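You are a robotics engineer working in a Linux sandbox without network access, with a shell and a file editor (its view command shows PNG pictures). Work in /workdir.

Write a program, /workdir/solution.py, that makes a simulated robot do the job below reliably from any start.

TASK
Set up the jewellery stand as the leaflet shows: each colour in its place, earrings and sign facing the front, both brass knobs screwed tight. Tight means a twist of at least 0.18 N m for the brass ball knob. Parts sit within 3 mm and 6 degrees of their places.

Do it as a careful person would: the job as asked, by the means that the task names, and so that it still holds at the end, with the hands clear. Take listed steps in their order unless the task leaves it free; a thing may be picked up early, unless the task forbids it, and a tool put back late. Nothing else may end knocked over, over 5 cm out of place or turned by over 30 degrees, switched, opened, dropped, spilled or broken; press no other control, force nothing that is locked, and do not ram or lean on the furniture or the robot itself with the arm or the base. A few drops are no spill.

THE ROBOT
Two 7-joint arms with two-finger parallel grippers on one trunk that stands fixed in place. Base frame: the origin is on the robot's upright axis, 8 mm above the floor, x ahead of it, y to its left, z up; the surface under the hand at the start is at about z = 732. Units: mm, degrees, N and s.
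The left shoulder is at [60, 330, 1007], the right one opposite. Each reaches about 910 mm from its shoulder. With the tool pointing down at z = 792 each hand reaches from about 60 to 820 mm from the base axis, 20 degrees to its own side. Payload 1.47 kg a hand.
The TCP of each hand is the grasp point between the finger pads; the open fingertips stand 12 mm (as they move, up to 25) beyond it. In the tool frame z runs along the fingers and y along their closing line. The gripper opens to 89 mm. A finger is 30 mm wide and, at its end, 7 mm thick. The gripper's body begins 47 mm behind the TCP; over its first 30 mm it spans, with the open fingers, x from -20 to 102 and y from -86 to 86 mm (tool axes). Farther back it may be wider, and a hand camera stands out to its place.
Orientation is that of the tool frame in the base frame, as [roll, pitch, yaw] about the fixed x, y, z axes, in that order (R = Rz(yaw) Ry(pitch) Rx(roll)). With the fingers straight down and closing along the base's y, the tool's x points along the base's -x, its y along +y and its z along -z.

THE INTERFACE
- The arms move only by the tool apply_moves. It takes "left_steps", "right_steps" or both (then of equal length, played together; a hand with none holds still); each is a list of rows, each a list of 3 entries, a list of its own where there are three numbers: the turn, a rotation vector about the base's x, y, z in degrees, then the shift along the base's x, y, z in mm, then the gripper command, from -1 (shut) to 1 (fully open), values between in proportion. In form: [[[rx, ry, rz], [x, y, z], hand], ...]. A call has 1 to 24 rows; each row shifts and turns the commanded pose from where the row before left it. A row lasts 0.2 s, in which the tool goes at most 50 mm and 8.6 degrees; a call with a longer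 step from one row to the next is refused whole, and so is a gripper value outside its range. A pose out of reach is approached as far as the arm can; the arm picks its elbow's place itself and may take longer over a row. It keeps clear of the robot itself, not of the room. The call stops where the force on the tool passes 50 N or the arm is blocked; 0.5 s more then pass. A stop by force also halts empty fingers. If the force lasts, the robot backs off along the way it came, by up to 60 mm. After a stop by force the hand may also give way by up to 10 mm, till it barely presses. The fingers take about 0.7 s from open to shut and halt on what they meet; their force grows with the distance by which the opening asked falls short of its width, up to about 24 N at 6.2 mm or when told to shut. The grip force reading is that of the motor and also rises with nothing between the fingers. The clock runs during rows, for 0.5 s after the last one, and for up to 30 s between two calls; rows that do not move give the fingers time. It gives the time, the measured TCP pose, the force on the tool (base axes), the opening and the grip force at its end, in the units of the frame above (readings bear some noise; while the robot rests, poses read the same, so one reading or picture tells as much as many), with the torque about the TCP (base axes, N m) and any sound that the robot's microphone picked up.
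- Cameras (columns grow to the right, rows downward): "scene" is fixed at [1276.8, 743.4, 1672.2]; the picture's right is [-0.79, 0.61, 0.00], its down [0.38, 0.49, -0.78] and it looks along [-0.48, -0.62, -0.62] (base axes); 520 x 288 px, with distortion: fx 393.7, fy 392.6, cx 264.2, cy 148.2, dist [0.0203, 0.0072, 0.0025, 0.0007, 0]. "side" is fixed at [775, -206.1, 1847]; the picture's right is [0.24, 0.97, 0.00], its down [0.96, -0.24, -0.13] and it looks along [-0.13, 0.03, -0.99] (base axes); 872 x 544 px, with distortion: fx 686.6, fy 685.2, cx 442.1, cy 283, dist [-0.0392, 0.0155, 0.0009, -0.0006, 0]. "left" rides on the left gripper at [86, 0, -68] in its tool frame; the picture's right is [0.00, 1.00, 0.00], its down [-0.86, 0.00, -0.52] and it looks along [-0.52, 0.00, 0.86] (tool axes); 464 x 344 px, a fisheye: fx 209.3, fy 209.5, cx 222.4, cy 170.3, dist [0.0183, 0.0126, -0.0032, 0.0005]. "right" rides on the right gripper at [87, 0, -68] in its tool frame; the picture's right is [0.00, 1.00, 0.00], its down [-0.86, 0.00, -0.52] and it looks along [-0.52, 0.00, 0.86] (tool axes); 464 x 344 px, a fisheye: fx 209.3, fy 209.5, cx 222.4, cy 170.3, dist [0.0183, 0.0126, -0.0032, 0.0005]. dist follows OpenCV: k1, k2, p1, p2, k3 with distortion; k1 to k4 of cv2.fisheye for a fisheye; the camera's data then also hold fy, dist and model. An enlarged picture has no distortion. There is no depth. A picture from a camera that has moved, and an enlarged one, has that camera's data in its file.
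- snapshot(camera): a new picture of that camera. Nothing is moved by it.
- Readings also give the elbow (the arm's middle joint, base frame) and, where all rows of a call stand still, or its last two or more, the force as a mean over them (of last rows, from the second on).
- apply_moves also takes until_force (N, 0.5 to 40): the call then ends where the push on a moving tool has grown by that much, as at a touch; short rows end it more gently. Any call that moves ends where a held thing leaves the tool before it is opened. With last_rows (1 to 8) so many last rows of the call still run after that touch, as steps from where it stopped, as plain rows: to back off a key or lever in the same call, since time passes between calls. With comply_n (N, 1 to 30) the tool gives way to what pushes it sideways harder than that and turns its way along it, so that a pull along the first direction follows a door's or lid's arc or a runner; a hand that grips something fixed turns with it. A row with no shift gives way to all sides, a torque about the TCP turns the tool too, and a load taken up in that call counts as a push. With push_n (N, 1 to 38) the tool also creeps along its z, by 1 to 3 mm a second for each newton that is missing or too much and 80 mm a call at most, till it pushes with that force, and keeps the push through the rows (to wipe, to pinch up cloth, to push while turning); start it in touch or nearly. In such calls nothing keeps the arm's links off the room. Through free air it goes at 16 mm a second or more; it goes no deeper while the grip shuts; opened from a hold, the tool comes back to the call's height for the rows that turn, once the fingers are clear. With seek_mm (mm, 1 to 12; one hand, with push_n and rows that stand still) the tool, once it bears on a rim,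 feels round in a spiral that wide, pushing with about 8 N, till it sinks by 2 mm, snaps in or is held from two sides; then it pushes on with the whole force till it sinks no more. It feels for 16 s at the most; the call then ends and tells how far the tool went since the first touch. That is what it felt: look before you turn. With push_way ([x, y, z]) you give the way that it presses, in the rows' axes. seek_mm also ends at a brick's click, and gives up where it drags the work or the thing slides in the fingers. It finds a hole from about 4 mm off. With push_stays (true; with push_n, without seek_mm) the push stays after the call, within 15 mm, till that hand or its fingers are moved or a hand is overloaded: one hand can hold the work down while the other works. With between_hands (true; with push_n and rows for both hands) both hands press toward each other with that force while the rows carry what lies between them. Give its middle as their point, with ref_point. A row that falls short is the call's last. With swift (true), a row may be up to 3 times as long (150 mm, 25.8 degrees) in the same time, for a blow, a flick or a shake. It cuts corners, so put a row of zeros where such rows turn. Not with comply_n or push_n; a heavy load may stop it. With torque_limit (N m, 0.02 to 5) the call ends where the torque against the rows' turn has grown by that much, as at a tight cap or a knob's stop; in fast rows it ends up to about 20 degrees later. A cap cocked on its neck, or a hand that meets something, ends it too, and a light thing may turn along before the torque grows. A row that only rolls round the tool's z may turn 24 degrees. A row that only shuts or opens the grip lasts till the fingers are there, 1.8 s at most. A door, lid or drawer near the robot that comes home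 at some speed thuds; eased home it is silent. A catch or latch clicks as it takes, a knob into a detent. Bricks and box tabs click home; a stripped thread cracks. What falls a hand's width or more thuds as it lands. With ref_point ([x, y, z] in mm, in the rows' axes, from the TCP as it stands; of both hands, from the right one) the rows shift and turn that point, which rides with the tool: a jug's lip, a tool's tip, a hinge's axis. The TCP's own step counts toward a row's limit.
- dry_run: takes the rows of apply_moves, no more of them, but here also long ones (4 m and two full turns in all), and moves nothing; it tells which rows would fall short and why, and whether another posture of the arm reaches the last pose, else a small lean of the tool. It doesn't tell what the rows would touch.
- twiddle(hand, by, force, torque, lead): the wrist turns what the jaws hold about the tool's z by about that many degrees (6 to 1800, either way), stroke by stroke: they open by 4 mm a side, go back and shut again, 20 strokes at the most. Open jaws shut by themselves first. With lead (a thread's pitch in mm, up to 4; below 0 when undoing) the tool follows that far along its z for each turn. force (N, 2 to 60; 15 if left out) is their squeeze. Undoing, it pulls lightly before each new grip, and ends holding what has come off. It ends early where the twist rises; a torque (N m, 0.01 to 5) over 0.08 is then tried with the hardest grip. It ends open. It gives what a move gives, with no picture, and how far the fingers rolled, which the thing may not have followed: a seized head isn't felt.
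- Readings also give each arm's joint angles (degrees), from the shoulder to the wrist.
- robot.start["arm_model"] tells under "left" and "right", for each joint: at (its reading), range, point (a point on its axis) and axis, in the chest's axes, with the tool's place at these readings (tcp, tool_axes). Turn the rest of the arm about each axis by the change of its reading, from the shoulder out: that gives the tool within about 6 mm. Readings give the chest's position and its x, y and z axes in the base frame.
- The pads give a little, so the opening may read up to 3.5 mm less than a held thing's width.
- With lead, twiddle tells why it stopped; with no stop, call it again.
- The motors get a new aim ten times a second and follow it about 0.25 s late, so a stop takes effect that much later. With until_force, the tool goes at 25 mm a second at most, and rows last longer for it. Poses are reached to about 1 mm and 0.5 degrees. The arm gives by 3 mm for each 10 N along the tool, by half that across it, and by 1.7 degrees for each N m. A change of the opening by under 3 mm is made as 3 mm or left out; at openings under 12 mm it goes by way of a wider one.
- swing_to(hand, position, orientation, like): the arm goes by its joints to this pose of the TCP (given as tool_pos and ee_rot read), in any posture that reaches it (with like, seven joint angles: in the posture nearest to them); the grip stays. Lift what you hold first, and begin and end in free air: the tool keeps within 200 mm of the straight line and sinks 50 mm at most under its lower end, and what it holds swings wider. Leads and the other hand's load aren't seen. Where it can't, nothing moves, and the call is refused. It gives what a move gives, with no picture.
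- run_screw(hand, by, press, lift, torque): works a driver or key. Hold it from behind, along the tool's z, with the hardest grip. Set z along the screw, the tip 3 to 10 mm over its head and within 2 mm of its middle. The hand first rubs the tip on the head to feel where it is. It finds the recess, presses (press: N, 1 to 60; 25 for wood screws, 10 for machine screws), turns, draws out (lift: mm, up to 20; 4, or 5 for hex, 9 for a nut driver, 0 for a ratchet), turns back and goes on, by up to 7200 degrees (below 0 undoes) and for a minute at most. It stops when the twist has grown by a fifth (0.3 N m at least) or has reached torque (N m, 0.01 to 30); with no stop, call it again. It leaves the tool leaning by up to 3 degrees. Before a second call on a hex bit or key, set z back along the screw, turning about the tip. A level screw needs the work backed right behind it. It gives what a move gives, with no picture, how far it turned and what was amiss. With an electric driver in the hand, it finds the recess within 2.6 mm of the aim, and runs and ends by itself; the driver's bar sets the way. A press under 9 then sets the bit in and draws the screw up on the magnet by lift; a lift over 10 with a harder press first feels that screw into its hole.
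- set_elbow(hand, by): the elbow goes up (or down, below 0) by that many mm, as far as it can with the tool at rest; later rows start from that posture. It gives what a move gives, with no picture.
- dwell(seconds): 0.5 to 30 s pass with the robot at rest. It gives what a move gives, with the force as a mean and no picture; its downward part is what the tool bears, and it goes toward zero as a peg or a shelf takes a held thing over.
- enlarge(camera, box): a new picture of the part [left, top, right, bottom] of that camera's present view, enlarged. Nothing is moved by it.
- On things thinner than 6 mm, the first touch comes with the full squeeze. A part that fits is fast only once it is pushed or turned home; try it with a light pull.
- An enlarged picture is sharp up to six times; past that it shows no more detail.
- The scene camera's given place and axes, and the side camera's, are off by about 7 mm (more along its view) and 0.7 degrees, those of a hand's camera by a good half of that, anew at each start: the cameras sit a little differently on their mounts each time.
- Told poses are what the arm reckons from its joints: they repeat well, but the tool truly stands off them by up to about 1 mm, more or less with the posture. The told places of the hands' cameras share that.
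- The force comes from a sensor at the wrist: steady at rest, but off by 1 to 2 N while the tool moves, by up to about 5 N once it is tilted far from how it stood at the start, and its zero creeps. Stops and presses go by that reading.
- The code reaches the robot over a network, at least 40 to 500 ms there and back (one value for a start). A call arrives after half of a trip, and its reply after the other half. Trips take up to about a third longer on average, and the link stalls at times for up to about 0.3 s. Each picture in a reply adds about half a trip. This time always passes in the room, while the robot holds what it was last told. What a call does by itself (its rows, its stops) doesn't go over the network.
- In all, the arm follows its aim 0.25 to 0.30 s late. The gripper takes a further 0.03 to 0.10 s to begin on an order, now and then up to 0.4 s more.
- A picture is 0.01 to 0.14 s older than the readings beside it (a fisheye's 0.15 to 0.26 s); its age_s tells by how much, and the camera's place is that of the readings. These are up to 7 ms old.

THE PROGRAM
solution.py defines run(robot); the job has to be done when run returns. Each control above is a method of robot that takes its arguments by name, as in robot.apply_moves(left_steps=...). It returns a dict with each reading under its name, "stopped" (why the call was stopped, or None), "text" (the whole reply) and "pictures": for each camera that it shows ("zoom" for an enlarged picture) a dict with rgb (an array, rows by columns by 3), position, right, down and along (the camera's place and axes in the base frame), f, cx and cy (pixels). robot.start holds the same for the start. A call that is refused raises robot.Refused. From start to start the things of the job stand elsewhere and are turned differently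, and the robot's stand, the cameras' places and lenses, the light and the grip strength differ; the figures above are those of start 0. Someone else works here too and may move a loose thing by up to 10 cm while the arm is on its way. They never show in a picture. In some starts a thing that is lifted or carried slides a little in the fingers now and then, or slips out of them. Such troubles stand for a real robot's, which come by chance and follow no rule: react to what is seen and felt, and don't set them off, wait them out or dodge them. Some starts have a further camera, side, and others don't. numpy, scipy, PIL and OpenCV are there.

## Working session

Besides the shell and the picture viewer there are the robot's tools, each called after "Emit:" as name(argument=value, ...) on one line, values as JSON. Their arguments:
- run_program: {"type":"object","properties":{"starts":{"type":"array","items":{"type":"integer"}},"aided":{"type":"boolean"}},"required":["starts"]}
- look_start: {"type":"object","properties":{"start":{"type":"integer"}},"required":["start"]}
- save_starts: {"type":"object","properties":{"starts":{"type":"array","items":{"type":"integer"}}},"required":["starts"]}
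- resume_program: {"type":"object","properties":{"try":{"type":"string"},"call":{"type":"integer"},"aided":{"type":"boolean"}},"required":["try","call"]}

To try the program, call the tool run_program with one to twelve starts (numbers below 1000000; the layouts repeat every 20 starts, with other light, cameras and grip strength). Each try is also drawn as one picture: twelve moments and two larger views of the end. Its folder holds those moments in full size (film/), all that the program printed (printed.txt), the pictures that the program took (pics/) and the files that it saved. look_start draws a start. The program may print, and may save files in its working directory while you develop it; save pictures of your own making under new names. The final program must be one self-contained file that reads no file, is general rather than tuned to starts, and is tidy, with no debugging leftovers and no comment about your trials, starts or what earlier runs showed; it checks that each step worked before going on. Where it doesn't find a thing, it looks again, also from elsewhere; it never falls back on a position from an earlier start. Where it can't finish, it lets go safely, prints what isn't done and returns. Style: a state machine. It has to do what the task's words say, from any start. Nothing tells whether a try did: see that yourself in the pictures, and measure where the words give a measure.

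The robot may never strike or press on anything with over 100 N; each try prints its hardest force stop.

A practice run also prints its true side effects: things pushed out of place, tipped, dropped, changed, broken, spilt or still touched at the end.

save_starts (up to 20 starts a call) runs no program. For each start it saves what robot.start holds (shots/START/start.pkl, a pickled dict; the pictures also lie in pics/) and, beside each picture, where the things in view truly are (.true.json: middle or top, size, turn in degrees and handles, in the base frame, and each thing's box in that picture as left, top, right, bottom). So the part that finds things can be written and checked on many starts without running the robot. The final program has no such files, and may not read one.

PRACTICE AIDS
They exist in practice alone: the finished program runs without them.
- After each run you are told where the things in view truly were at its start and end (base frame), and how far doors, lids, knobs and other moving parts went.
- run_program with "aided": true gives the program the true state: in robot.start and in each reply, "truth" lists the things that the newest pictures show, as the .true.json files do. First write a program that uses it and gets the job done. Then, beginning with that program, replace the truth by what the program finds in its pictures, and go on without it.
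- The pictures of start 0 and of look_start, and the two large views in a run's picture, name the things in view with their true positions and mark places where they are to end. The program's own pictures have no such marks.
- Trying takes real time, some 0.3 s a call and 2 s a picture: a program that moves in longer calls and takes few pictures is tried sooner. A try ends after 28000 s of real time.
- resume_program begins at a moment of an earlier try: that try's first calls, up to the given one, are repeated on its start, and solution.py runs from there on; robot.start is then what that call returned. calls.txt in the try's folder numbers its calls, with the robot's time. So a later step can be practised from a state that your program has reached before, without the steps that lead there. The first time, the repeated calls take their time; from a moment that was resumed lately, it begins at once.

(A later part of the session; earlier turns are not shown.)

```bash
cd /workdir && cat src/55_look.py && cat dev.py && cat m84.py && cat m48.py
```

```text
# ---------------------------------------------------------------------------
# Looking round
# ---------------------------------------------------------------------------


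class Lookout:
    """Takes the hand cameras to where they can see, and keeps the scene up to date."""

    def __init__(self, scene, hands):
        self.scene, self.hands = scene, hands

    def nearest_hands(self, point):
        return sorted(self.hands, key=lambda hand: 5 * norm(point - hand.arm.shoulder) + norm(point - hand.tool[:3, 3]))

    def view(self, point, radius, earlier, of, by):
        hands = sorted(self.nearest_hands(point), key=lambda hand: hand is not by)
        for hand, farther in itertools.product(hands, (0, 80)):
            viewpoints = hand.viewpoints(point, max(230, 1.7 * radius) + farther, earlier, of)
            if any(map(hand.try_travel, itertools.islice(viewpoints, 0, 30, 10))):
                hand.open(OPEN)
                return hand.zoom(point, radius)
        raise Setback("no camera gets a view of the place")

    def views(self, point, radius, of=None, by=None):
        """Pictures from two sides of what is round a point: of a certain part, and by a certain hand if it can."""
        first = self.view(point, radius, [], of, by)
        return [first, self.view(point, radius, [first], of, by)]

    def finger_views(self, hand):
        """Pictures of the hand's own fingers, which also tell roughly where its camera sits."""
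        views = []
        for opening in (44, OPEN):
            hand.open(opening)
            hand.call("dwell", seconds=0.5)
            views.append(hand.zoom(hand.tool[:3, 3], 0.8 * opening))
        sights = [(view, finger_shape(view.opening), lambda by, tool=view.tool: tool @ shift(*by), None)
                  for view in views]
        hand.camera.mount = shift(*-adjust(sights, [5, 5, 5], 10)) @ hand.camera.mount
        return views

    def find_furniture(self, pictures, reach):
        """Find the plinth, and the trays and the leaflet within reach mm of their places beside it. Returns success."""
        scene, fresh = self.scene, Scene()
        score, fresh.plinth.pose = fresh.find_fixed(fresh.plinth, pictures, [680, 0], 320, range(0, 360, 4))
        if score < LIKELY:
            return False
        fresh.table, yaws = fresh.plinth.pose[2, 3], heading(fresh.row[:3, 0]) + np.arange(-40, 41, 4)
        for tray, side in zip(fresh.boards[1:], (-1, 1)):
            score, tray.pose = fresh.find_fixed(tray, pictures, apply(fresh.row, 350 * side * Y), reach, yaws)
            tray.pose[2, 3] = fresh.table
            if score < 0.7 * LIKELY:
                return False
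        score, fresh.leaflet.pose = fresh.find_leaflet(pictures, reach)
        if score < 0.7 * LIKELY:
            return False
        if scene.plinth.pose is not None:
            fresh.plinth.pose = fresh.row @ inverse(scene.row) @ scene.plinth.pose
            scene.shift_board(scene.plinth, fresh.row @ inverse(scene.row))
        scene.table = fresh.table
        for kind, thing in fresh.fixed.items():
            scene.fixed[kind].pose = thing.pose
        return True

    def survey(self):
        """Find everything on the table, and calibrate the cameras on the way."""
        scene, overviews, fingers = self.scene, [], []
        for x, y, reach in ((620, 300, 140), (600, 200, 220), (560, 400, 300)):
            for hand in self.hands:
                hand.go(straight(hand.tool, pointing_down([x, y * hand.sign, 1095], -10 * hand.sign, 20)))
                fingers += self.finger_views(hand)
                overviews.append(hand.snapshot())
                hand.go(straight(hand.tool, hand.tool @ turn(-90 * hand.sign * Z)))
                overviews.append(hand.snapshot())
                hand.go(straight(hand.tool, hand.rest))
            if self.find_furniture(overviews, reach):
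                break
        else:
            raise Setback("the plinth, its trays and the leaflet were not all found")
        close = {tray.kind: self.views(tray.middle - 20 * X, 215) for tray in scene.boards[1:]}
        close["plinth"] = sum((self.views(scene.plinth.middle - 20 * X, 200, by=hand) for hand in self.hands), [])
        pictures = sum(close.values(), overviews)
        scene.calibrate([hand.camera for hand in self.hands], pictures, fingers)
        scene.leaflet.pose = scene.find_leaflet(overviews, reach)[1]
        for hand in self.hands:
            scene.balance_colours(hand.camera, pictures)
        loose = [part for part in scene.parts if not scene.is_built_in(part)]
        for part in loose:
            part.pose = None
        for part in sorted(loose, key=lambda part: (part.colour == "grey", -part.shape.radius)):
            tray = scene.tray_of(part.kind)
            score, pose = scene.find(part, close[tray.kind], tray.middle, 250)
            if score > FAINT:
                part.pose = scene.tidied(part, pose)
        for part in loose:
            if part.pose is None:
                self.search(part)

    def locate(self, part, before, least=PASSABLE):
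        """Measure the pose of a part from nearby. Returns whether it is about where it was thought to be."""
        scene = self.scene
        for _ in range(3):
            expected = part.middle
            pictures = self.views(expected, part.shape.radius + 30, of=part)
            score, pose = scene.find(part, pictures, expected, 25)
            if score < least:
                break
            part.pose = scene.tidied(part, pose)
            if part.kind in SLOTTED:
                scene.orient(part, pictures, before)
            if norm((part.middle - expected)[:2]) < 25:
                return True
        return False

    def search(self, part):
        """Look for a part round where it was last seen, and then all over the table. Returns whether it is found."""
        scene = self.scene
        before = scene.tray_of(part.kind).pose if part.pose is None else part.pose
        last = np.array([*apply(before, part.shape.middle)[:2], scene.table + TRAY_TOP])
        patches = apply(scene.row, list(itertools.product((-70, 130), range(-480, 481, 240), [TRAY_TOP])))
        for middle in [last, *sorted(patches, key=lambda patch: norm(patch - last))]:
            part.pose = None
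            score, part.pose = scene.find(part, self.views(middle, 170), middle, 150)
            if score > FAINT and self.locate(part, before):
                return True
        part.pose = None
        return False
from tools import *
import time,sys,os
np.set_printoptions(precision=2,suppress=True,linewidth=170)
def load(g,upto=99):
    for f in sorted(glob.glob('/workdir/src/*.py')):
        if int(os.path.basename(f)[:2])<=upto: exec(compile(open(f).read(),f,'exec'),g)
def draw(pic,items,z=1,col=(0,0,255)):
    im=cv2.resize(np.ascontiguousarray(pic.shot['rgb'][:,:,::-1]),None,fx=z,fy=z,interpolation=cv2.INTER_CUBIC)
    for it in items:
        _,px,_=pic.outline(it[0],it[1],it[2] if len(it)>2 else [])
        for u,v in np.round((px+.5)*z-.5).astype(int): im[v:v+1+(z>1.5),u:u+1+(z>1.5)]=col
    return im
def toolpose(r,h):
    T=np.eye(4);T[:3,:3]=Rot.from_euler('xyz',r[h+'_ee_rot'],degrees=True).as_matrix();T[:3,3]=r[h+'_tool_pos'];return T
def offline(g,run,name='s.pkl'):
    s=int(run.split('start')[1].split('/')[0]);S=pickle.load(open(f'{run}/{name}','rb'));sc=g['Scene']();sc.table=S['table']
    for k,t in sc.fixed.items(): t.pose=S['fixed'][k]
    for t,p in zip(sc.parts,S['parts']): t.pose=p
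    st=S.get('start') or pickle.load(open(f'shots/{s}/start.pkl','rb'))
    cams={h:g['Camera'](st['pictures'][h],toolpose(st,h)) for h in('left','right')}
    for c,m in zip(cams.values(),S['cams']): c.mount,c.gains=m
    return sc,cams,lambda n,h,w=88.9:g['Picture'](loadpic(glob.glob(f'{run}/pics/{n:03d}*.png')[0]),cams[h],w)
def jobat(g,run,n):
    class Un(pickle.Unpickler):
        def persistent_load(self,k): return g[k]
    f=[f for f in sorted(glob.glob(f'/workdir/runs/{run}/j*.pkl')) if int(f[-8:-4])>=n][0]
    job,state,pics=Un(open(f,'rb')).load();cam={h.side:h.camera for h in job.hands}
    return job,{k:g['Picture'](shot,cam[side],w) for k,side,w,shot in pics}
def d(a,b): return np.r_[(b-a)[:3,3],Rot.from_matrix(b[:3,:3]@a[:3,:3].T).as_rotvec(degrees=True)]
from dev import *
load(globals())
for n in (666,711):
    job,_=jobat(globals(),'058_start326',n);job.failed.clear();P=job.planner();h=job.hands[0];goal=P.station(job.place(job.step),seat=True,goal=True)
    print(n,'lean',np.degrees(np.arcsin(job.part.pose[2,0])),P.can_be_taken(),job.place(job.step)[:3,3])
    picks=P.candidates(P.source,h,None);puts=P.candidates(goal,h,None)
    for g in puts:
        r=P.reach(goal,h,g);q=P.reach(P.source,h,g) if g in picks else None;tool=goal.pose@g.pose
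        st=[norm(h.arm.forward(h.arm.postures(shift(z=z)@tool)[0])[1][0,4]-h.arm.shoulder) for z in(0,HOVER)]
        if q or r: print('  lean %.0f'%angle(tool[:3,2],-Z),'camz %.2f'%tool[2,0],g.pose[:3,3],'pick',q and round(q.cost,1),'put',r and round(r.cost,1),np.array(st))
    for hh in job.hands:
      for s in P.free_seats(): print('   ',hh.side,s.pose[:3,3],sum(bool(P.reach(s,hh,g)) for g in P.candidates(s,hh,None)),bool(P.carry(P.source,s)),bool(P.carry(P.station(s.pose),goal)))
from dev import *
load(globals())
for run,n in [a.split('@') for a in sys.argv[1:]]:
    job,pics=jobat(globals(),run,int(n));job.failed.clear();t0=time.time();P=job.planner();m=P.first_carry(job.place(job.step)) or P.drag(job.place(job.step))
    print(run,n,job.part,m and (m.hand.side,round(m.cost,1),m.manner,m.put.station.pose[:3,3],tilt_of(m.put.station.pose@m.put.variant)),'%.0fs'%(time.time()-t0))
```

```bash
cd /workdir && cat src/35_scene.py
```

```text
# ---------------------------------------------------------------------------
# The scene: where things are, and how they are found in pictures
# ---------------------------------------------------------------------------

SURE, PLAIN, LIKELY, PASSABLE, FAINT = 0.6, 0.52, 0.45, 0.405, 0.3


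@dataclass(eq=False)
class Thing:
    kind: str
    colour: str
    pose: np.ndarray = None
    doubtful: bool = False  # Whether a plate has fallen, and its front has not been seen well since it stands again.

    @property
    def shape(self):
        return SHAPES[self.kind]

    @property
    def middle(self):
        return apply(self.pose, self.shape.middle)

    def __str__(self):
        return f"{self.colour} {self.kind}"


def centred(shape, orientation, point):
    """The pose with that orientation that has the shape's middle at the point."""
    return shift(*(point - apply(orientation, shape.middle))) @ orientation


def facing(picture, pose):
    """The angle at which a picture looks onto the front of a plate; below zero, it shows the back."""
    return 90 - angle(picture.eye - pose[:3, 3], pose[:3, 0])


@functools.lru_cache(maxsize=None)
def attitudes(kind, leaning):
    """The orientations in which to look for a part: those in which it rests, or all that there are."""
    def round_trip(period, step):
        return np.linspace(0, period, max(1, round(period / step)), endpoint=False)

    if leaning:
        return [turn(yaw * Z) @ turn(tilt * Y) @ turn(spin * Z) for tilt in range(10, 180, 20)
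                for yaw in round_trip(360, 20 / np.sin(np.radians(tilt))) for spin in round_trip(SYMMETRY[kind], 22)]
    step = np.clip(np.degrees(4 / SHAPES[kind].radius), 4, 20)
    return [turn(yaw * Z) @ turn(tilt * Y) for tilt, period in RESTS[kind] for yaw in round_trip(period, step)]


class Scene:
    def __init__(self):
        self.table = NOMINAL_TABLE
        self.fixed = {kind: Thing(kind, "grey" if "tray" in kind else "cream") for kind in (*BOARDS, "leaflet")}
        self.plinth, self.leaflet = self.fixed["plinth"], self.fixed["leaflet"]
        self.boards = [self.fixed[kind] for kind in BOARDS]
        kinds = {"post": ["gold"] * 2, "bridge": ["walnut"], "knob": ["gold"] * 2, "cone": ["grey"] * 3,
                 **LEAFLET_COLOURS, "sign": ["black"]}
        self.parts = [Thing(kind, colour) for kind, colours in kinds.items() for colour in colours]

    def known(self, *but):
        return [t for t in (*self.fixed.values(), *self.parts) if t.pose is not None and t not in but]

    def solids(self, *but):
        return [(thing.shape, thing.pose) for thing in self.known(*but)]

    def without(self, *parts):
        scene = copy.copy(self)
        scene.parts = [part for part in self.parts if part not in parts]
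        return scene

    @property
    def row(self):
        """The plinth's frame, turned round if need be so that its x points away from the robot."""
        return self.plinth.pose @ turn(180 * Z * (self.plinth.pose[0, 0] < 0))

    def places(self, kind):
        """The poses in which the stand holds parts of a kind."""
        return [self.plinth.pose @ shift(*place) for place in PLACES[kind]]

    def is_built_in(self, part):
        return part.pose is not None and any(norm((place - part.pose)[:3, 3]) < 7 for place in self.places(part.kind))

    def borne(self, kind, place):
        """Whether the part that bears a place on the stand is there already."""
        return FITS[kind][0] == "plinth" or any(
            part.kind == FITS[kind][0] and self.is_built_in(part)
            and part.shape.distance(apply(inverse(part.pose), place[None, :3, 3]))[0] < 7 for part in self.parts)

    def tray_of(self, kind):
        return self.fixed["frame tray" if kind in ("post", "bridge", "knob", "cone") else "jewellery tray"]

    def tray_seats(self, kind):
        """The poses in which their tray holds parts of a kind."""
        return [self.tray_of(kind).pose @ shift(*place) for place in TRAY_SEATS.get(kind, ())]

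    def seats(self, kind):
        """All the poses in which a tray or the stand can hold a part. A card also fits into the sign's slot."""
        return self.tray_seats(kind) + self.places(kind) + self.places("sign") * (kind == "card")

    def seat_of(self, kind, pose):
        """The seat in which a part with this pose sits, or None."""
        foot = apply(pose, 2 * SHAPES[kind].middle * Z * (kind in SLOTTED and pose[2, 2] < 0))
        return next((seat for seat in self.seats(kind) if norm(seat[:3, 3] - foot) < 6), None)

    def ground(self, points):
        """The height of the table, tray or plinth under each point."""
        heights = np.full(len(points), self.table)
        for board in self.known(self.leaflet, *self.parts):
            local = apply(inverse(board.pose), points)
            for corners in board.shape.corners:
                over = ((local > corners.min(0)) & (local < corners.max(0)))[:, :2].all(1)
                heights[over] = board.pose[2, 3] + corners[:, 2].max()
        return heights

    def board_under(self, pose):
        return next((board for board in self.boards
                     if (np.abs(apply(inverse(board.pose), pose[:3, 3])) < board.shape.half_size)[:2].all()), None)

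    def gap_below(self, shape, pose):
        points = apply(pose, np.vstack([shape.cloud, shape.points]))
        return float((points[:, 2] - self.ground(points)).min())

    def landings(self, shape, orientation, picture, ray):
        """The poses along a line of sight in which a shape touches the table, a tray or the plinth."""
        lowest = self.table - apply(centred(shape, orientation, np.zeros(3)), shape.cloud)[:, 2].min()
        poses = [centred(shape, orientation, picture.at_height(ray, lowest + level))
                 for level in np.arange(0, PLINTH_TOP + 1, 2)]
        return [pose for pose in poses if abs(self.gap_below(shape, pose)) < 1.5] or poses[:1]

    def tidied(self, thing, pose):
        """The plainest of the poses that look the same: flat on the ground if nearly so, a round part's y level."""
        shape = thing.shape
        if thing.kind in ("ring", "bridge") and pose[2, 2] < 0:
            pose = pose @ turn(180 * Y, shape.middle)
        if tilt_of(pose) < 60 / shape.radius and thing.kind in STANDING:
            pose = turn(swing(pose[:3, 2], Z), apply(pose, shape.middle)) @ pose
        if thing.kind in SLOTTED and abs(pose[2, 0]) > 0.998:
            pose = turn(swing(pose[:3, 0], pose[2, 0] * Z), apply(pose, shape.middle)) @ pose
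        seat = self.seat_of(thing.kind, pose)
        if thing.kind == "post" and seat is not None and tilt_of(pose) < 6:  # Gripped askew, it would jam.
            pose = centred(shape, seat, apply(pose, shape.middle))
        height = self.gap_below(shape, pose) if seat is None else (pose - seat)[2, 3]
        if abs(height) < 2.4:
            pose = shift(z=-height) @ pose
        if SYMMETRY[thing.kind]:
            return pose
        board = min(self.boards, key=lambda b: b.shape.distance(apply(inverse(b.pose), pose[None, :3, 3]))[0])
        level = np.cross(Z, pose[:3, 2]) if tilt_of(pose) > 8 else board.pose[:3, 1]
        return pose @ turn((heading(level @ pose[:3, :3]) - 90) * Z)

    def rate(self, thing, pose, pictures):
        """How well the pictures bear out that a thing has this pose (0 to 1)."""
        solids, colour = self.solids(thing), thing.colour
        if colour == "grey" and pose[2, 3] > self.table + POST_SHOULDER:  # The bridge throws its colour on a cone.
            colour = "tinged"
        scores, weights = np.transpose([likeness(p, thing.shape, colour, pose, solids) for p in pictures])
        if thing.kind == "sign" and (tilt_of(pose) > 15 or self.seat_of("sign", pose) is None):
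            weights *= [abs(facing(p, pose)) > 14 for p in pictures]  # Edge on, any dark line would pass for it.
        return float(scores @ weights / max(weights.sum(), 0.5))

    def is_mirage(self, plate, pose):
        """Whether a pose would let a plate float or sink, or lay it on a corner or a pocket of a board."""
        middle, outline = apply(pose, [plate.shape.middle]), apply(pose, plate.shape.skin)
        rims = np.vstack([apply(board.pose, board.shape.points) for board in self.boards])
        shared = (norm(outline[:, None, :2] - rims[:, :2]).min(1) < 5).mean()
        return (self.room(plate.shape, pose, plate) > 7 or middle[0, 2] < self.ground(middle)[0] - 0.5
                or (abs(pose[2, 0]) > 0.9 and shared > 0.45))

    def overlaps(self, thing, pose):
        if thing.kind == "sign" and self.is_mirage(thing, pose):
            return True
        points = apply(pose, thing.shape.middle + 0.8 * (thing.shape.points - thing.shape.middle))
        return any((shape.distance(apply(inverse(place), points)) < 0).mean() > 0.3
                   for shape, place in self.solids(thing, *self.boards))

    def find_fixed(self, thing, pictures, middle, reach, yaws):
        """Look for the plinth, a tray or the leaflet. Returns how well the best pose is borne out, and that pose."""
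        shape, guesses = thing.shape, []
        middle = np.array([*middle[:2], self.table + shape.middle[2]])
        for picture in pictures:
            finder = Finder(picture, middle, reach + shape.radius, 4.0)
            slid = [(*finder.slide(shape, thing.colour, centred(shape, turn(yaw * Z), middle), reach), yaw)
                    for yaw in yaws]
            guesses += [centred(shape, turn(yaw * Z), picture.at_height(ray, middle[2]))
                        for _, ray, yaw in sorted(slid, key=lambda entry: -entry[0])[:2]]
        solids, rise = self.solids(thing), 20 if thing is self.plinth else 2
        poses = [fit(pictures, shape, guess, solids, 16, rise) for guess in guesses]
        if thing is self.plinth:
            poses += [pose @ turn(180 * Z) for pose in poses]

        def support(pose):
            scores, counts = np.transpose([edge_support(p, shape, fit([p], shape, pose, solids, 4, 10, 1), solids)
                                           for p in pictures])
            return float(scores @ counts / max(counts.sum(), 120))

        return max(((support(pose), pose) for pose in poses), key=lambda entry: entry[0])

    def find_leaflet(self, pictures, reach):
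        """Look for the leaflet, which stands between the robot and the plinth."""
        shape = self.leaflet.shape

        def support(pose, slack):
            scores, counts = np.transpose([edge_support(picture, shape, pose, [], slack) for picture in pictures])
            return float(scores @ counts / max(counts.sum(), 60))

        guesses = [self.row @ shift(x, y) @ turn(yaw * Z) for x in range(-230, -110, 20)
                   for y in both_ways(range(30, reach, 30)) for yaw in (-8, 0, 8)]
        guesses.sort(key=lambda pose: -support(pose, 8))
        poses = [fit(pictures, shape, guess, [], 16, 0.1) for guess in guesses[:8]]
        return max(((support(pose, 2), pose) for pose in poses), key=lambda entry: entry[0])

    def guesses(self, thing, picture, middle, reach, leaning):
        """Scores and rough poses of a loose part that a picture may show within reach mm of a point."""
        shape, orientations, found = thing.shape, attitudes(thing.kind, leaning), []
        spots = 3 if leaning else 70 if thing.colour in ("grey", "black") else 8
        beneath = self.parts * (leaning and thing.kind in SLOTTED)
        middle, near = np.array([*middle[:2], self.table + TRAY_TOP]), max(18.0, 0.8 * shape.radius)
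        finder = Finder(picture, middle, reach + shape.radius, max(1.0, shape.radius / 60),
                        self.solids(thing, *self.boards, *beneath))
        for pixel in finder.spots(thing.colour, near, spots):
            point = picture.at_height(finder.view.ray(pixel), middle[2] + 5)
            slid = [(*finder.slide(shape, thing.colour, centred(shape, o, point), near), o) for o in orientations]
            slid.sort(key=lambda entry: -entry[0])
            least = 0.8 * slid[0][0]
            for _ in range(3):
                found += slid[:1]
                slid = [entry for entry in slid
                        if entry[0] > least and angle(entry[2][:3, 2], found[-1][2][:3, 2]) > 35]
        found.sort(key=lambda entry: -entry[0])
        distinct = [(score, ray, o) for rank, (score, ray, o) in enumerate(found) if not any(
            angle(ray, other) < 0.7 and angle(o[:3, 2], p[:3, 2]) < 10 for _, other, p in found[:rank])]
        return [(score, pose) for score, ray, orientation in distinct[:8]
                for pose in self.landings(shape, orientation, picture, ray)]

    def patch_guesses(self, thing, pictures, middle):
        """Rough poses in which a part near a point covers just the patch of its colour in all the pictures."""
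        shape, found = thing.shape, []
        patches = [picture.patch(thing.colour, middle, shape.radius) for picture in pictures]
        if any(patch is None or cv2.contourArea(patch) < 30 for patch in patches):
            return []
        rays = [picture.ray(cv2.minEnclosingCircle(patch)[0]) for picture, patch in zip(pictures, patches)]
        across = [np.eye(3) - np.outer(ray, ray) for ray in rays]
        point = np.linalg.pinv(sum(across)) @ sum(matrix @ picture.eye for matrix, picture in zip(across, pictures))

        def pose_of(values, orientation):
            return centred(shape, turn(2 * values[3:]) @ orientation, point + values[:3])

        def misfit(*guess):
            corners = apply(pose_of(*guess), shape.corners[0] if len(shape.trim) else shape.cloud)
            hulls = [cv2.convexHull(np.float32(picture.project(corners))) for picture in pictures]
            return sum(cv2.contourArea(hull) - 2 * cv2.intersectConvexConvex(hull, patch)[0]
                       for hull, patch in zip(hulls, patches))

        for orientation in sorted(attitudes(thing.kind, True), key=functools.partial(misfit, np.zeros(6)))[:10]:
            values = minimize(misfit, np.zeros(6), (orientation,), "Nelder-Mead",
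                              options={"initial_simplex": 4 * np.eye(7, 6), "maxfev": 250}).x
            found.append(pose_of(values, orientation))
        return found

    def best_of(self, thing, poses, pictures):
        rated = [(self.rate(thing, pose, pictures), pose) for pose in poses if not self.overlaps(thing, pose)]
        return max(rated, key=lambda entry: entry[0], default=(0.0, None))

    def find_in(self, thing, pictures, seat):
        """Look for a part in a seat, in which it has some play. Returns the best rating and its pose."""
        guesses = [seat] + [shift(z=5) @ seat] * (thing.kind == "knob")
        if thing.kind in SLOTTED:
            guesses = [seat @ turn(lean * Y, 5 * Z) for lean in both_ways((2, 4, SLOT_PLAY, 1.5 * SLOT_PLAY))]
            guesses += [seat @ shift(0, 2 * side, 5.7) @ turn(12 * side * X) for side in (1, -1)]
        spin = 0.7 if thing.kind in SLOTTED else 3.0
        return self.best_of(thing, [fit(pictures, thing.shape, guess, self.solids(thing), near, 0.7, 1.5, spin)
                                    for guess in guesses for near in (1.6, 4)], pictures)

    def refind(self, thing, picture):
        """Rate a part where it was just seen, and correct its pose, though not along the line of sight."""
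        spin, tilt = 3 if SYMMETRY[thing.kind] else 0.01, 0.3 if thing.kind in SLOTTED else 0.01
        pose = fit([picture], thing.shape, thing.pose, self.solids(thing), 2.5, 0.01, tilt, spin)
        sight = unit(picture.eye - thing.middle)
        along = (apply(pose, thing.shape.middle) - thing.middle) @ sight
        return self.rate(thing, pose, [picture]), shift(*-along * sight[:2]) @ pose

    def find_seated(self, thing, pictures, middle, reach):
        """Look for a part in the seats near a point. Returns the best rating and its pose."""
        return max((self.find_in(thing, pictures, seat) for seat in self.seats(thing.kind)
                    if norm((seat[:3, 3] - middle)[:2]) < reach and not self.overlaps(thing, seat)),
                   key=lambda entry: entry[0], default=(0.0, None))

    def orient(self, plate, pictures, before):
        """Choose among the poses of a card or the sign that have the same outline."""
        shape, solids = plate.shape, self.solids(plate)

        def evidence(pose):
            """What the edges on its front say; where they say nothing, it has most likely toppled the shorter way."""
            marks = []
            for picture in (one for one in pictures if shape.balls or facing(one, pose) > 12):
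                inner = np.abs(picture.outline(shape, pose, solids)[0] - shape.middle) < shape.half_size - 2
                marks.extend(edge_matches(picture, shape, pose, solids, 0.4)[0][inner[:, 1:].all(1)])
            return sum(marks) - 0.25 * len(marks) - norm(turn_between(before, pose)) / 25

        upright = tilt_of(plate.pose) < 15
        if plate.doubtful or not upright:
            alike = [plate.pose @ turn(180 * axis, shape.middle * Z) for axis in (0 * X, X, Y, Z)]
            plate.pose = max(alike, key=evidence)
            plate.doubtful = not (upright and max(facing(picture, plate.pose) for picture in pictures) > 20)
        elif self.rate(plate, plate.pose @ turn(180 * Z), pictures) > 1.12 * self.rate(plate, plate.pose, pictures):
            plate.pose, plate.doubtful = plate.pose @ turn(180 * Z), True

    def find_loose(self, thing, pictures, middle, reach, leaning=False):
        """Look for a part that rests, or leans on something, near a point. Returns the best rating and its pose."""
        solids = self.solids(thing)
        guesses = [guess for picture in pictures for guess in self.guesses(thing, picture, middle, reach, leaning)]
        guesses = [pose for _, pose in sorted(guesses, key=lambda entry: -entry[0])]
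        level = [fit(pictures, thing.shape, pose, solids, 2.5, 0.7, 1.0) for pose in guesses[:12] if not leaning]
        guesses = guesses[:12] + self.patch_guesses(thing, pictures, middle) if leaning else guesses[:3]
        tilted = [fit(pictures, thing.shape, pose, solids, 4, 3.0, 12.0) for pose in guesses]
        best = self.best_of(thing, level + tilted, pictures)
        if thing.kind not in SLOTTED or not FAINT < best[0] < 0.75:
            return best
        alike = [best[1] @ turn(roll * X, thing.shape.middle) @ turn(flip * Z)
                 for roll in range(0, 360, 90) for flip in (0, 180)]
        alike = [fit(pictures, thing.shape, pose, solids, near, near, 12.0) for pose in alike for near in (4, 10)]
        return self.best_of(thing, [best[1], *alike], pictures)

    def find(self, thing, pictures, middle, reach):
        """Look for a part within reach mm of a point, in the likelier poses first. Returns a rating and the pose."""
        best = self.find_seated(thing, pictures, middle, reach)
        for leaning, enough in ((False, LIKELY), (True, SURE)):
            if best[0] > enough:
                break
            score, pose = self.find_loose(thing, pictures, middle, reach, leaning)
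            if score > best[0] + 0.04 * leaning:
                best = score, pose
        return best

    def room(self, shape, pose, *but, most=12.0):
        """The gap between a shape and the table and the things on it, measured up to most mm."""
        gap = min(most, apply(pose, shape.cloud)[:, 2].min() - self.table)
        for thing in self.known(*but):
            doubt = 4.0 * (thing is self.leaflet)
            if gap > -1:
                gap = gap_between((shape, pose), (thing.shape, thing.pose), gap + doubt) - doubt
        return gap

    def in_the_way(self, part, poses):
        """The other parts that a part would touch in any of these poses, except those that it is built onto."""
        return [other for other in self.known(part, *self.fixed.values())
                if (other.kind == part.kind or not self.is_built_in(other))
                and any(gap_between((part.shape, pose), (other.shape, other.pose), 3) < 3 for pose in poses)]

    def overshadowed(self):
        """The low parts beside the plinth, which the finished frame would make hard to reach."""
        return [part for part in self.known(*self.fixed.values()) if not self.board_under(part.pose)
                and apply(part.pose, part.shape.cloud)[:, 2].max() < self.table + PLINTH_TOP + 1
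                and gap_between((part.shape, part.pose), (self.plinth.shape, self.plinth.pose), 45) < 45]

    def room_for_balls(self, middles, radii, *but):
        """The same for each of several sets of balls."""
        points = middles.reshape(-1, 3)
        gaps = [points[:, 2] - self.table] + [
            thing.shape.distance(apply(inverse(thing.pose), points)) if thing.shape.radius > 50
            else norm(points - thing.middle) - thing.shape.radius for thing in self.known(*but)]
        return (np.min(gaps, axis=0).reshape(middles.shape[:2]) - radii).min(1)

    def anchor(self, board, pictures, *but):
        """Measure a board afresh and shift what lies on it along. Returns that shift, or None if the board is gone."""
        solids, rise = self.solids(board), 1 if board is self.plinth else 0.01
        guess = shift(z=self.table - board.pose[2, 3]) @ board.pose
        counts = [len(picture.outline(board.shape, guess, solids)[0]) for picture in pictures]
        pictures = [picture for picture, count in zip(pictures, counts) if count >= 20]
        if sum(counts) < 100 or not pictures:
            return np.eye(4)

        def supports(pose):
            return [edge_support(picture, board.shape, pose, solids)[0] for picture in pictures]

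        pose = max((fit(pictures, board.shape, guess, solids, reach, rise, spin=2) for reach in (1.6, 6)),
                   key=lambda pose: sum(supports(pose)))
        if max(supports(pose)) < LIKELY:
            return None
        return self.shift_board(board, pose @ inverse(board.pose), *but)

    def shift_board(self, board, change, *but):
        load = [part for part in self.known(*self.fixed.values(), *but) if self.board_under(part.pose) is board]
        for thing in (board, *load):
            thing.pose = change @ thing.pose
        return change

    def settle(self):
        """Put the plinth back on the table: the height at which a camera has seen it holds for that view alone."""
        self.shift_board(self.plinth, shift(z=self.table - self.plinth.pose[2, 3]))

    def true_place(self, kind, place, pictures):
        """A place on the stand, corrected for the play of the parts that bear it. A thin one is not fully believed."""
        def moved_with(bearer, guess):
            drawn = min(self.places(bearer), key=lambda pose: norm((pose - place)[:3, 3]))
            solids = self.solids(*(part for part in self.parts if part.kind == bearer))
            found = fit(pictures, SHAPES[bearer], shift(*(guess - place)[:3, 3]) @ drawn, solids, 1.6, 0.01, spin=0.5)
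            return found @ inverse(drawn) @ place

        guess = moved_with("bridge", place) if kind in ("knob", "cone") else place
        return blend(moved_with(FITS[kind][0], guess), guess, 0.4) if kind in ("knob", "ring") else guess

    def calibrate(self, cameras, views, finger_views):
        """Measure how the cameras sit on the hands and how far the arms disagree, together with the plinth's place."""
        def unpack(values):
            """The change of the plinth's pose, and for each camera those of its mount and its bias."""
            changes = [(shift(*own[:3]) @ turn(own[3:6]), own[6:]) for own in values[4:].reshape(2, 9)]
            return shift(*values[:3]) @ turn(values[3] * Z, self.plinth.middle), dict(zip(cameras, changes))

        def as_seen(view, values):
            """Where the plinth or the fingers would have to be to look the same without these changes."""
            change, of_cameras = unpack(values)
            (nudge, bias), eye = of_cameras[view.camera], view.pose
            pose = view.tool if view in finger_views else shift(*-bias) @ change @ self.plinth.pose
            return eye @ inverse(eye @ nudge) @ pose

        solids = self.solids(self.plinth)
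        sights = [(view, self.plinth.shape, functools.partial(as_seen, view), solids) for view in views]
        sights += [(view, finger_shape(view.opening), functools.partial(as_seen, view), None) for view in finger_views]
        for reach in (6, 1.6):
            change, of_cameras = unpack(adjust(sights, [10, 10, 10, 2, *np.repeat([4, 0.6, 1] * 2, 3)], reach))
            for camera, (nudge, bias) in of_cameras.items():
                camera.mount, camera.bias = camera.mount @ nudge, camera.bias + bias
            self.shift_board(self.plinth, change)
        self.table = self.plinth.pose[2, 3]
        for tray in self.boards[1:]:
            tray.pose[2, 3] = self.table
            tray.pose = fit(views, tray.shape, tray.pose, self.solids(tray), 10, 0.01)

    def balance_colours(self, camera, pictures):
        """Take a camera's colour cast from the trays, which are plain grey."""
        grid, greys = list(itertools.product(range(-90, 91, 10), range(-120, 121, 10), [TRAY_TOP])), [[1, 1, 1]]
        for picture, tray in itertools.product(pictures, self.boards[1:]):
            points = apply(tray.pose, grid)
            seen = picture.free(points, self.solids(tray)) & (picture.camera is camera)
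            greys.extend(np.maximum(sample(picture.rgb, picture.project(points)[None])[0, seen], 1))
        camera.gains = np.float32(np.median([grey[1] / np.array(grey) for grey in greys], axis=0))
```

```bash
cd /workdir && cat runs/064_start367/printed.txt; ls runs/064_start367/pics | tail -50; cat runs/064_start366/printed.txt
```

```text
knob 2: tightened with 0.37 N m
knob 1: tightened with 0.39 N m
ring 2: the red ring is nowhere to be seen
ring 2: the red ring is nowhere to be seen
ring 2: the red ring is nowhere to be seen
ring 2: the red ring is nowhere to be seen
The stand is set up.
920_zoom.json
920_zoom.png
922_zoom.json
922_zoom.png
924_zoom.json
924_zoom.png
926_zoom.json
926_zoom.png
929_zoom.json
929_zoom.png
931_zoom.json
931_zoom.png
933_zoom.json
933_zoom.png
935_zoom.json
935_zoom.png
937_zoom.json
937_zoom.png
943_zoom.json
943_zoom.png
945_zoom.json
945_zoom.png
950_zoom.json
950_zoom.png
952_zoom.json
952_zoom.png
957_zoom.json
957_zoom.png
959_zoom.json
959_zoom.png
964_zoom.json
964_zoom.png
966_zoom.json
966_zoom.png
972_zoom.json
972_zoom.png
974_zoom.json
974_zoom.png
979_zoom.json
979_zoom.png
981_zoom.json
981_zoom.png
986_zoom.json
986_zoom.png
988_zoom.json
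988_zoom.png
993_zoom.json
993_zoom.png
995_zoom.json
995_zoom.png
knob 2: tightened with 0.40 N m
knob 1: tightened with 0.30 N m
card 1: no grip takes the pink card to its place for now
card 1: no grip takes the pink card to its place for now
card 1: no grip takes the pink card to its place for now
card 1: no grip takes the pink card to its place for now
card 1: the pink card is taking many moves
The stand is set up.
```

```bash
cd /workdir && ls runs/064_start367/pics | wc -l; ls runs/064_start367/pics/*.png | awk -F/ '{print $NF}' | sort -n | tr '\n' ' ' | tail -c 2500; tail -5 runs/064_start367/calls.txt | cut -c1-200; cat src/30_pictures.py | sed -n 150,329p
```

```text
684
9_zoom.png 810_right.png 815_zoom.png 822_zoom.png 824_zoom.png 830_zoom.png 831_left.png 839_zoom.png 840_left.png 845_zoom.png 851_zoom.png 853_zoom.png 856_zoom.png 857_left.png 862_zoom.png 864_zoom.png 865_left.png 870_zoom.png 872_zoom.png 873_left.png 878_zoom.png 881_zoom.png 882_left.png 887_zoom.png 889_zoom.png 890_left.png 895_zoom.png 898_zoom.png 900_zoom.png 902_zoom.png 904_zoom.png 906_zoom.png 908_zoom.png 910_zoom.png 912_zoom.png 914_zoom.png 916_zoom.png 918_zoom.png 920_zoom.png 922_zoom.png 924_zoom.png 926_zoom.png 929_zoom.png 931_zoom.png 933_zoom.png 935_zoom.png 937_zoom.png 943_zoom.png 945_zoom.png 950_zoom.png 952_zoom.png 957_zoom.png 959_zoom.png 964_zoom.png 966_zoom.png 972_zoom.png 974_zoom.png 979_zoom.png 981_zoom.png 986_zoom.png 988_zoom.png 993_zoom.png 995_zoom.png 1000_zoom.png 1002_zoom.png 1004_zoom.png 1006_zoom.png 1008_zoom.png 1010_zoom.png 1012_zoom.png 1014_zoom.png 1016_zoom.png 1019_zoom.png 1021_zoom.png 1023_zoom.png 1025_zoom.png 1031_zoom.png 1037_zoom.png 1039_zoom.png 1041_zoom.png 1043_zoom.png 1048_zoom.png 1050_zoom.png 1052_zoom.png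 1054_zoom.png 1059_zoom.png 1061_zoom.png 1063_zoom.png 1065_zoom.png 1068_zoom.png 1070_zoom.png 1072_zoom.png 1074_zoom.png 1076_zoom.png 1078_zoom.png 1080_zoom.png 1082_zoom.png 1087_zoom.png 1089_zoom.png 1095_zoom.png 1097_zoom.png 1099_zoom.png 1101_zoom.png 1106_zoom.png 1108_zoom.png 1110_zoom.png 1112_zoom.png 1117_zoom.png 1120_zoom.png 1122_zoom.png 1124_zoom.png 1126_zoom.png 1128_zoom.png 1130_zoom.png 1132_zoom.png 1134_zoom.png 1136_zoom.png 1138_zoom.png 1140_zoom.png 1145_zoom.png 1147_zoom.png 1153_zoom.png 1155_zoom.png 1157_zoom.png 1159_zoom.png 1164_zoom.png 1166_zoom.png 1168_zoom.png 1170_zoom.png 1182_zoom.png 1185_zoom.png 1186_left.png 1188_left.png 1193_zoom.png 1196_zoom.png 1197_right.png 1199_right.png 1202_zoom.png 1204_zoom.png 1209_zoom.png 1211_zoom.png 1213_zoom.png 1218_zoom.png 1223_zoom.png 1225_zoom.png 1230_zoom.png 1232_zoom.png 1234_zoom.png 1237_zoom.png 1239_zoom.png 1241_zoom.png 1243_zoom.png 1245_zoom.png 1247_zoom.png 1249_zoom.png 1251_zoom.png 1253_zoom.png 1258_zoom.png 1260_zoom.png 1262_zoom.png 1264_zoom.png 1270_zoom.png 1272_zoom.png 1274_zoom.png 1279_zoom.png 1281_zoom.png 1283_zoom.png 1285_zoom.png 1287_zoom.png 1292_zoom.png 1294_zoom.png 1296_zoom.png 1299_zoom.png 1301_zoom.png 1303_zoom.png 1305_zoom.png 1307_zoom.png 1309_zoom.png 1311_zoom.png 1313_zoom.png 1315_zoom.png 1320_zoom.png 1322_zoom.png 1251 2836.0 s apply_moves
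1252 2836.2 s enlarge
1253 2841.7 s apply_moves
1254 2843.1 s apply_moves
1255 2844.3 s swing_to
        looking_down = shift(*self.eye) @ turn(180 * X)
        result.aim = inverse(self.pose) @ looking_down
        x, y, height = apply(inverse(looking_down), middle) / cell
        rows, columns = cell * np.mgrid[-count:count + 1, -count:count + 1]
        points = middle + np.dstack([columns, -rows, 0 * rows])
        smooth = cv2.GaussianBlur(np.float32(self.shot["rgb"]), (0, 0), max(0.1, 0.35 * cell * self.scale(middle)))
        result.develop({"rgb": sample(smooth, self.project(points)), "f": height, "cx": count - x, "cy": count - y})
        coarse = points[::4, ::4]
        seen = np.float32(self.free(coarse.reshape(-1, 3), [])).reshape(coarse.shape[:2])
        return result, cv2.erode(cv2.resize(seen, tuple(result.size)), np.ones((5, 5)))

    def edges_near(self, pixels, normals, reach):
        """Offsets along the normals at which the picture has edges, and how clear each is (0 to 1)."""
        steps = np.arange(-np.ceil(reach) - 1, np.ceil(reach) + 2)
        spots = pixels[:, None] + steps[None, :, None] * normals[:, None]
        slope_u, slope_v, colour = (sample(image, spots) for image in (*self.slopes, self.rgb))
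        nu, nv = normals[:, 0, None, None], normals[:, 1, None, None]
        across, along = norm(slope_u * nu + slope_v * nv), norm(slope_v * nu - slope_u * nv)
        before, here, after = across[:, :-2], across[:, 1:-1], across[:, 2:]
        peak = (here >= before) & (here > after) & (here > 2.5 * self.grain) & (here > 1.7 * along[:, 1:-1])
        offsets = steps[1:-1] + np.clip(0.5 * (before - after) / np.minimum(before + after - 2 * here, -1e-6), -1, 1)
        faint = 2.5 * self.grain + 0.012 * norm(colour[:, 1:-1])
        return offsets, peak * here / (here + faint)


def sample(image, pixels):
    return cv2.remap(image, np.clip(pixels, -1e4, 1e4).astype(np.float32), None, cv2.INTER_LINEAR,
                     borderMode=cv2.BORDER_REPLICATE)


def adjust(sights, spreads, reach):
    """Find the parameters that lay shapes on the edges in pictures.

    Each sight is (picture, shape, pose as a function of the parameters, blockers). The parameters
    start at zero and are believed to lie within their spreads; edges are sought within reach mm.
    """
    spreads = np.asarray(spreads, float)
    values = np.zeros(len(spreads))
    nudges = 0.01 * np.eye(len(spreads))
    for width in [w for w in (16, 10, 6, 4, 2.5, 1.6, 1.0, 0.6) if w <= reach] + [0.4]:
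        matches = []
        for picture, shape, pose_of, blockers in sights:
            pose = pose_of(values)
            points, pixels, normals = picture.outline(shape, pose, blockers)
            if len(points):
                span = max(1.5, width * picture.scale(apply(pose, points.mean(0))))
                offsets, clear = picture.edges_near(pixels, normals, min(span, 60))
                matches.append((picture, pose_of, points, pixels, normals, span, offsets, clear))
        for narrowing in (0.6, 0.45, 0.35):
            matrix, vector = np.diag(spreads ** -2), -values * spreads ** -2
            for picture, pose_of, points, pixels, normals, span, offsets, clear in matches:
                to_camera = inverse(picture.pose)
                poses = np.array([to_camera @ pose_of(v) for v in (values, *(values + nudges))])
                seen = picture.lens(points @ poses[:, :3, :3].transpose(0, 2, 1) + poses[:, None, :3, 3])
                moved = ((seen - pixels) * normals).sum(2)
                gaps = offsets - moved[0][:, None]
                trust = clear * np.exp(-0.5 * (gaps / (narrowing * span)) ** 2)
                best = np.arange(len(points)), trust.argmax(1)
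                slopes = (moved[1:] - moved[0]) / 0.01
                weighted = slopes * trust[best] / max(1.0, 0.5 * span) ** 2
                matrix += weighted @ slopes.T
                vector += weighted @ gaps[best]
            values += np.linalg.solve(matrix, vector)
    return values


def edge_matches(picture, shape, pose, blockers, slack=0.3):
    """How well the picture bears out each visible edge point of a shape (0 to 1), and the edge's normal there."""
    points, pixels, normals = picture.outline(shape, pose, blockers)
    if not len(points):
        return np.zeros(0), normals
    span = max(0.8, slack * picture.scale(apply(pose, points.mean(0))))
    offsets, clear = picture.edges_near(pixels, normals, 2.5 * span)
    return (np.minimum(1.4 * clear, 1) * np.exp(-0.5 * (offsets / span) ** 2)).max(1), normals


def edge_support(picture, shape, pose, blockers, slack=0.3):
    """How well the picture's edges bear out a pose (0 to 1), and on how many points that rests."""
    matches = edge_matches(picture, shape, pose, blockers, slack)[0]
    return float(matches.sum() / max(len(matches), 1)), len(matches)


def fit(pictures, shape, pose, blockers, reach=4.0, rise=3.0, tilt=0.01, spin=10.0):
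    """Refine a pose. Rise, tilt and spin tell how far its height and its angles may be off."""
    middle = apply(pose, shape.middle)

    def pose_of(values):
        return shift(*values[:3]) @ turn(values[3:], middle) @ pose

    sights = [(picture, shape, pose_of, blockers) for picture in pictures]
    return pose_of(adjust(sights, [2 * reach, 2 * reach, rise, tilt, tilt, spin], reach))


def likeness(picture, shape, colour, pose, blockers):
    """How well a picture shows a thing at a pose (0 to 1), and how much the picture can tell about it."""
    support, count = edge_support(picture, shape, pose, blockers, 0.4)
    mask, corner = picture.silhouette(shape, pose, 1)
    pixels = np.argwhere(mask)[::max(1, int(mask.sum()) // 150), ::-1] + corner
    if count < 8 or not len(pixels):
        return 0.0, 0.0
    back, middle = inverse(pose), apply(pose, shape.middle)
    depths = norm(middle - picture.eye) + np.linspace(-1, 1, 15) * shape.radius
    along = picture.eye + picture.ray(pixels)[:, None] * depths[:, None]
    inside = np.maximum(shape.distance(apply(back, along).reshape(-1, 3)), 0).reshape(len(pixels), -1)
    seen = picture.free(along[np.arange(len(pixels)), inside.argmin(1)] + 1.5 * Z, blockers)
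    if not seen.any():
        return 0.0, 0.0
    where = tuple(pixels[seen, ::-1].T)
    glare = picture.rgb[where].min(1) > 225
    score = support * min(1.0, 0.2 + 1.5 * np.maximum(picture.tint(colour)[where], 0.4 * glare).mean())

    def share(marks):
        """How much of the colour shows at some points of the shape, or None if they are not seen against its body."""
        marks = apply(pose, marks[~shape.hides(marks, apply(back, picture.eye), -0.12)])
        body = cv2.convexHull(np.float32(picture.project(apply(pose, shape.corners[0]))))
        marks = [pixel for pixel in picture.project(marks[picture.free(marks, blockers)])
                 if cv2.pointPolygonTest(body, tuple(pixel), True) > 2]
        return sample(picture.tint(colour), np.array([marks])).mean() if marks else None

    trim, blank = share(shape.trim), share(shape.blank)
    if trim is not None:
        score *= 1.12 - 0.24 * trim
    if blank is not None:
        score *= 1 - 0.5 * max(0, picture.tint(colour)[where].mean() - blank - 0.1)
    return score, seen.mean() * min(3.0, picture.scale(middle))


class Finder:
    """Slides the outlines of shapes over a picture that has been redrawn from above."""

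    BINS, PAD = 12, 140

    def __init__(self, picture, middle, half, cell, blockers=()):
        self.view, self.seen = picture.from_above(middle, half, cell)
        for shape, pose in blockers:
            mask, corner = self.view.silhouette(shape, pose, 0)
            self.seen *= 1 - cv2.warpAffine(mask, np.c_[np.eye(2), corner], self.seen.shape)
        (slope_u, slope_v), layers = self.view.slopes, []
        faint = 2.5 * self.view.grain + 0.02 * norm(self.view.rgb)
        for phase in np.arange(self.BINS) * np.pi / self.BINS:
            cosine, sine = np.float32([np.cos(phase), np.sin(phase)])
            across, along = norm(slope_u * cosine + slope_v * sine), norm(slope_v * cosine - slope_u * sine)
            clear = cv2.GaussianBlur((across > 2.8 * along) * across ** 2 / (across ** 2 + faint ** 2), (0, 0), 0.6)
            layers.append(np.pad(np.float32(clear * self.seen), self.PAD))
        self.edges = np.array(layers)
        self.edges -= cv2.blur(self.edges.mean(0), (15, 15))
        self.cell, self.tints = cell, {}

    def tint(self, colour):
        if colour not in self.tints:
            self.tints[colour] = np.pad(self.view.tint(colour) * self.seen, self.PAD)
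        return self.tints[colour]

    def spots(self, colour, apart, most):
        """The pixels round which there is most of a colour together with edges."""
        weight = cv2.GaussianBlur(self.tint(colour) * self.edges.max(0), (0, 0), 0.4 * apart / self.cell)
        weight, found = weight[self.PAD:-self.PAD, self.PAD:-self.PAD].copy(), []
        while len(found) < most and weight.max() > 0.02:
            found.append(np.unravel_index(weight.argmax(), weight.shape)[::-1])
            cv2.circle(weight, found[-1], int(apart / self.cell), 0, -1)
        return found

    def slide(self, shape, colour, pose, reach, blockers=None):
        """The best match within reach mm of a pose, and the line of sight on which the shape's middle then lies."""
        _, pixels, normals = self.view.outline(shape, pose, blockers)
        span, rim = int(reach / self.cell), max(2, int(4 / self.cell))
        mask, corner = self.view.silhouette(shape, pose, rim)
        left, top = corner + self.PAD - span
        patch = self.tint(colour)[max(top, 0):top + len(mask) + 2 * span, max(left, 0):left + mask.shape[1] + 2 * span]
        if len(pixels) < 8 or patch.shape != (len(mask) + 2 * span, mask.shape[1] + 2 * span):
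            return 0.0, -Z
        bins = np.round(np.arctan2(normals[:, 1], normals[:, 0]) * self.BINS / np.pi).astype(int) % self.BINS
        scores = np.zeros((2 * span + 1,) * 2, np.float32)
        for layer, (u, v) in zip(bins, np.round(pixels).astype(int) + self.PAD):
            scores += self.edges[layer, v - span:v + span + 1, u - span:u + span + 1]
        around = cv2.dilate(mask, np.ones((2 * rim + 1,) * 2)) - mask
        kernel = np.float32(mask / max(1, mask.sum()) - 0.5 * around / max(1, around.sum()))
        scores = scores / len(pixels) + 0.5 * cv2.matchTemplate(patch, kernel, cv2.TM_CCORR)
        moved = np.array(np.unravel_index(scores.argmax(), scores.shape)[::-1]) - span
        return float(scores.max()), self.view.ray(self.view.project(apply(pose, shape.middle)) + moved)
```

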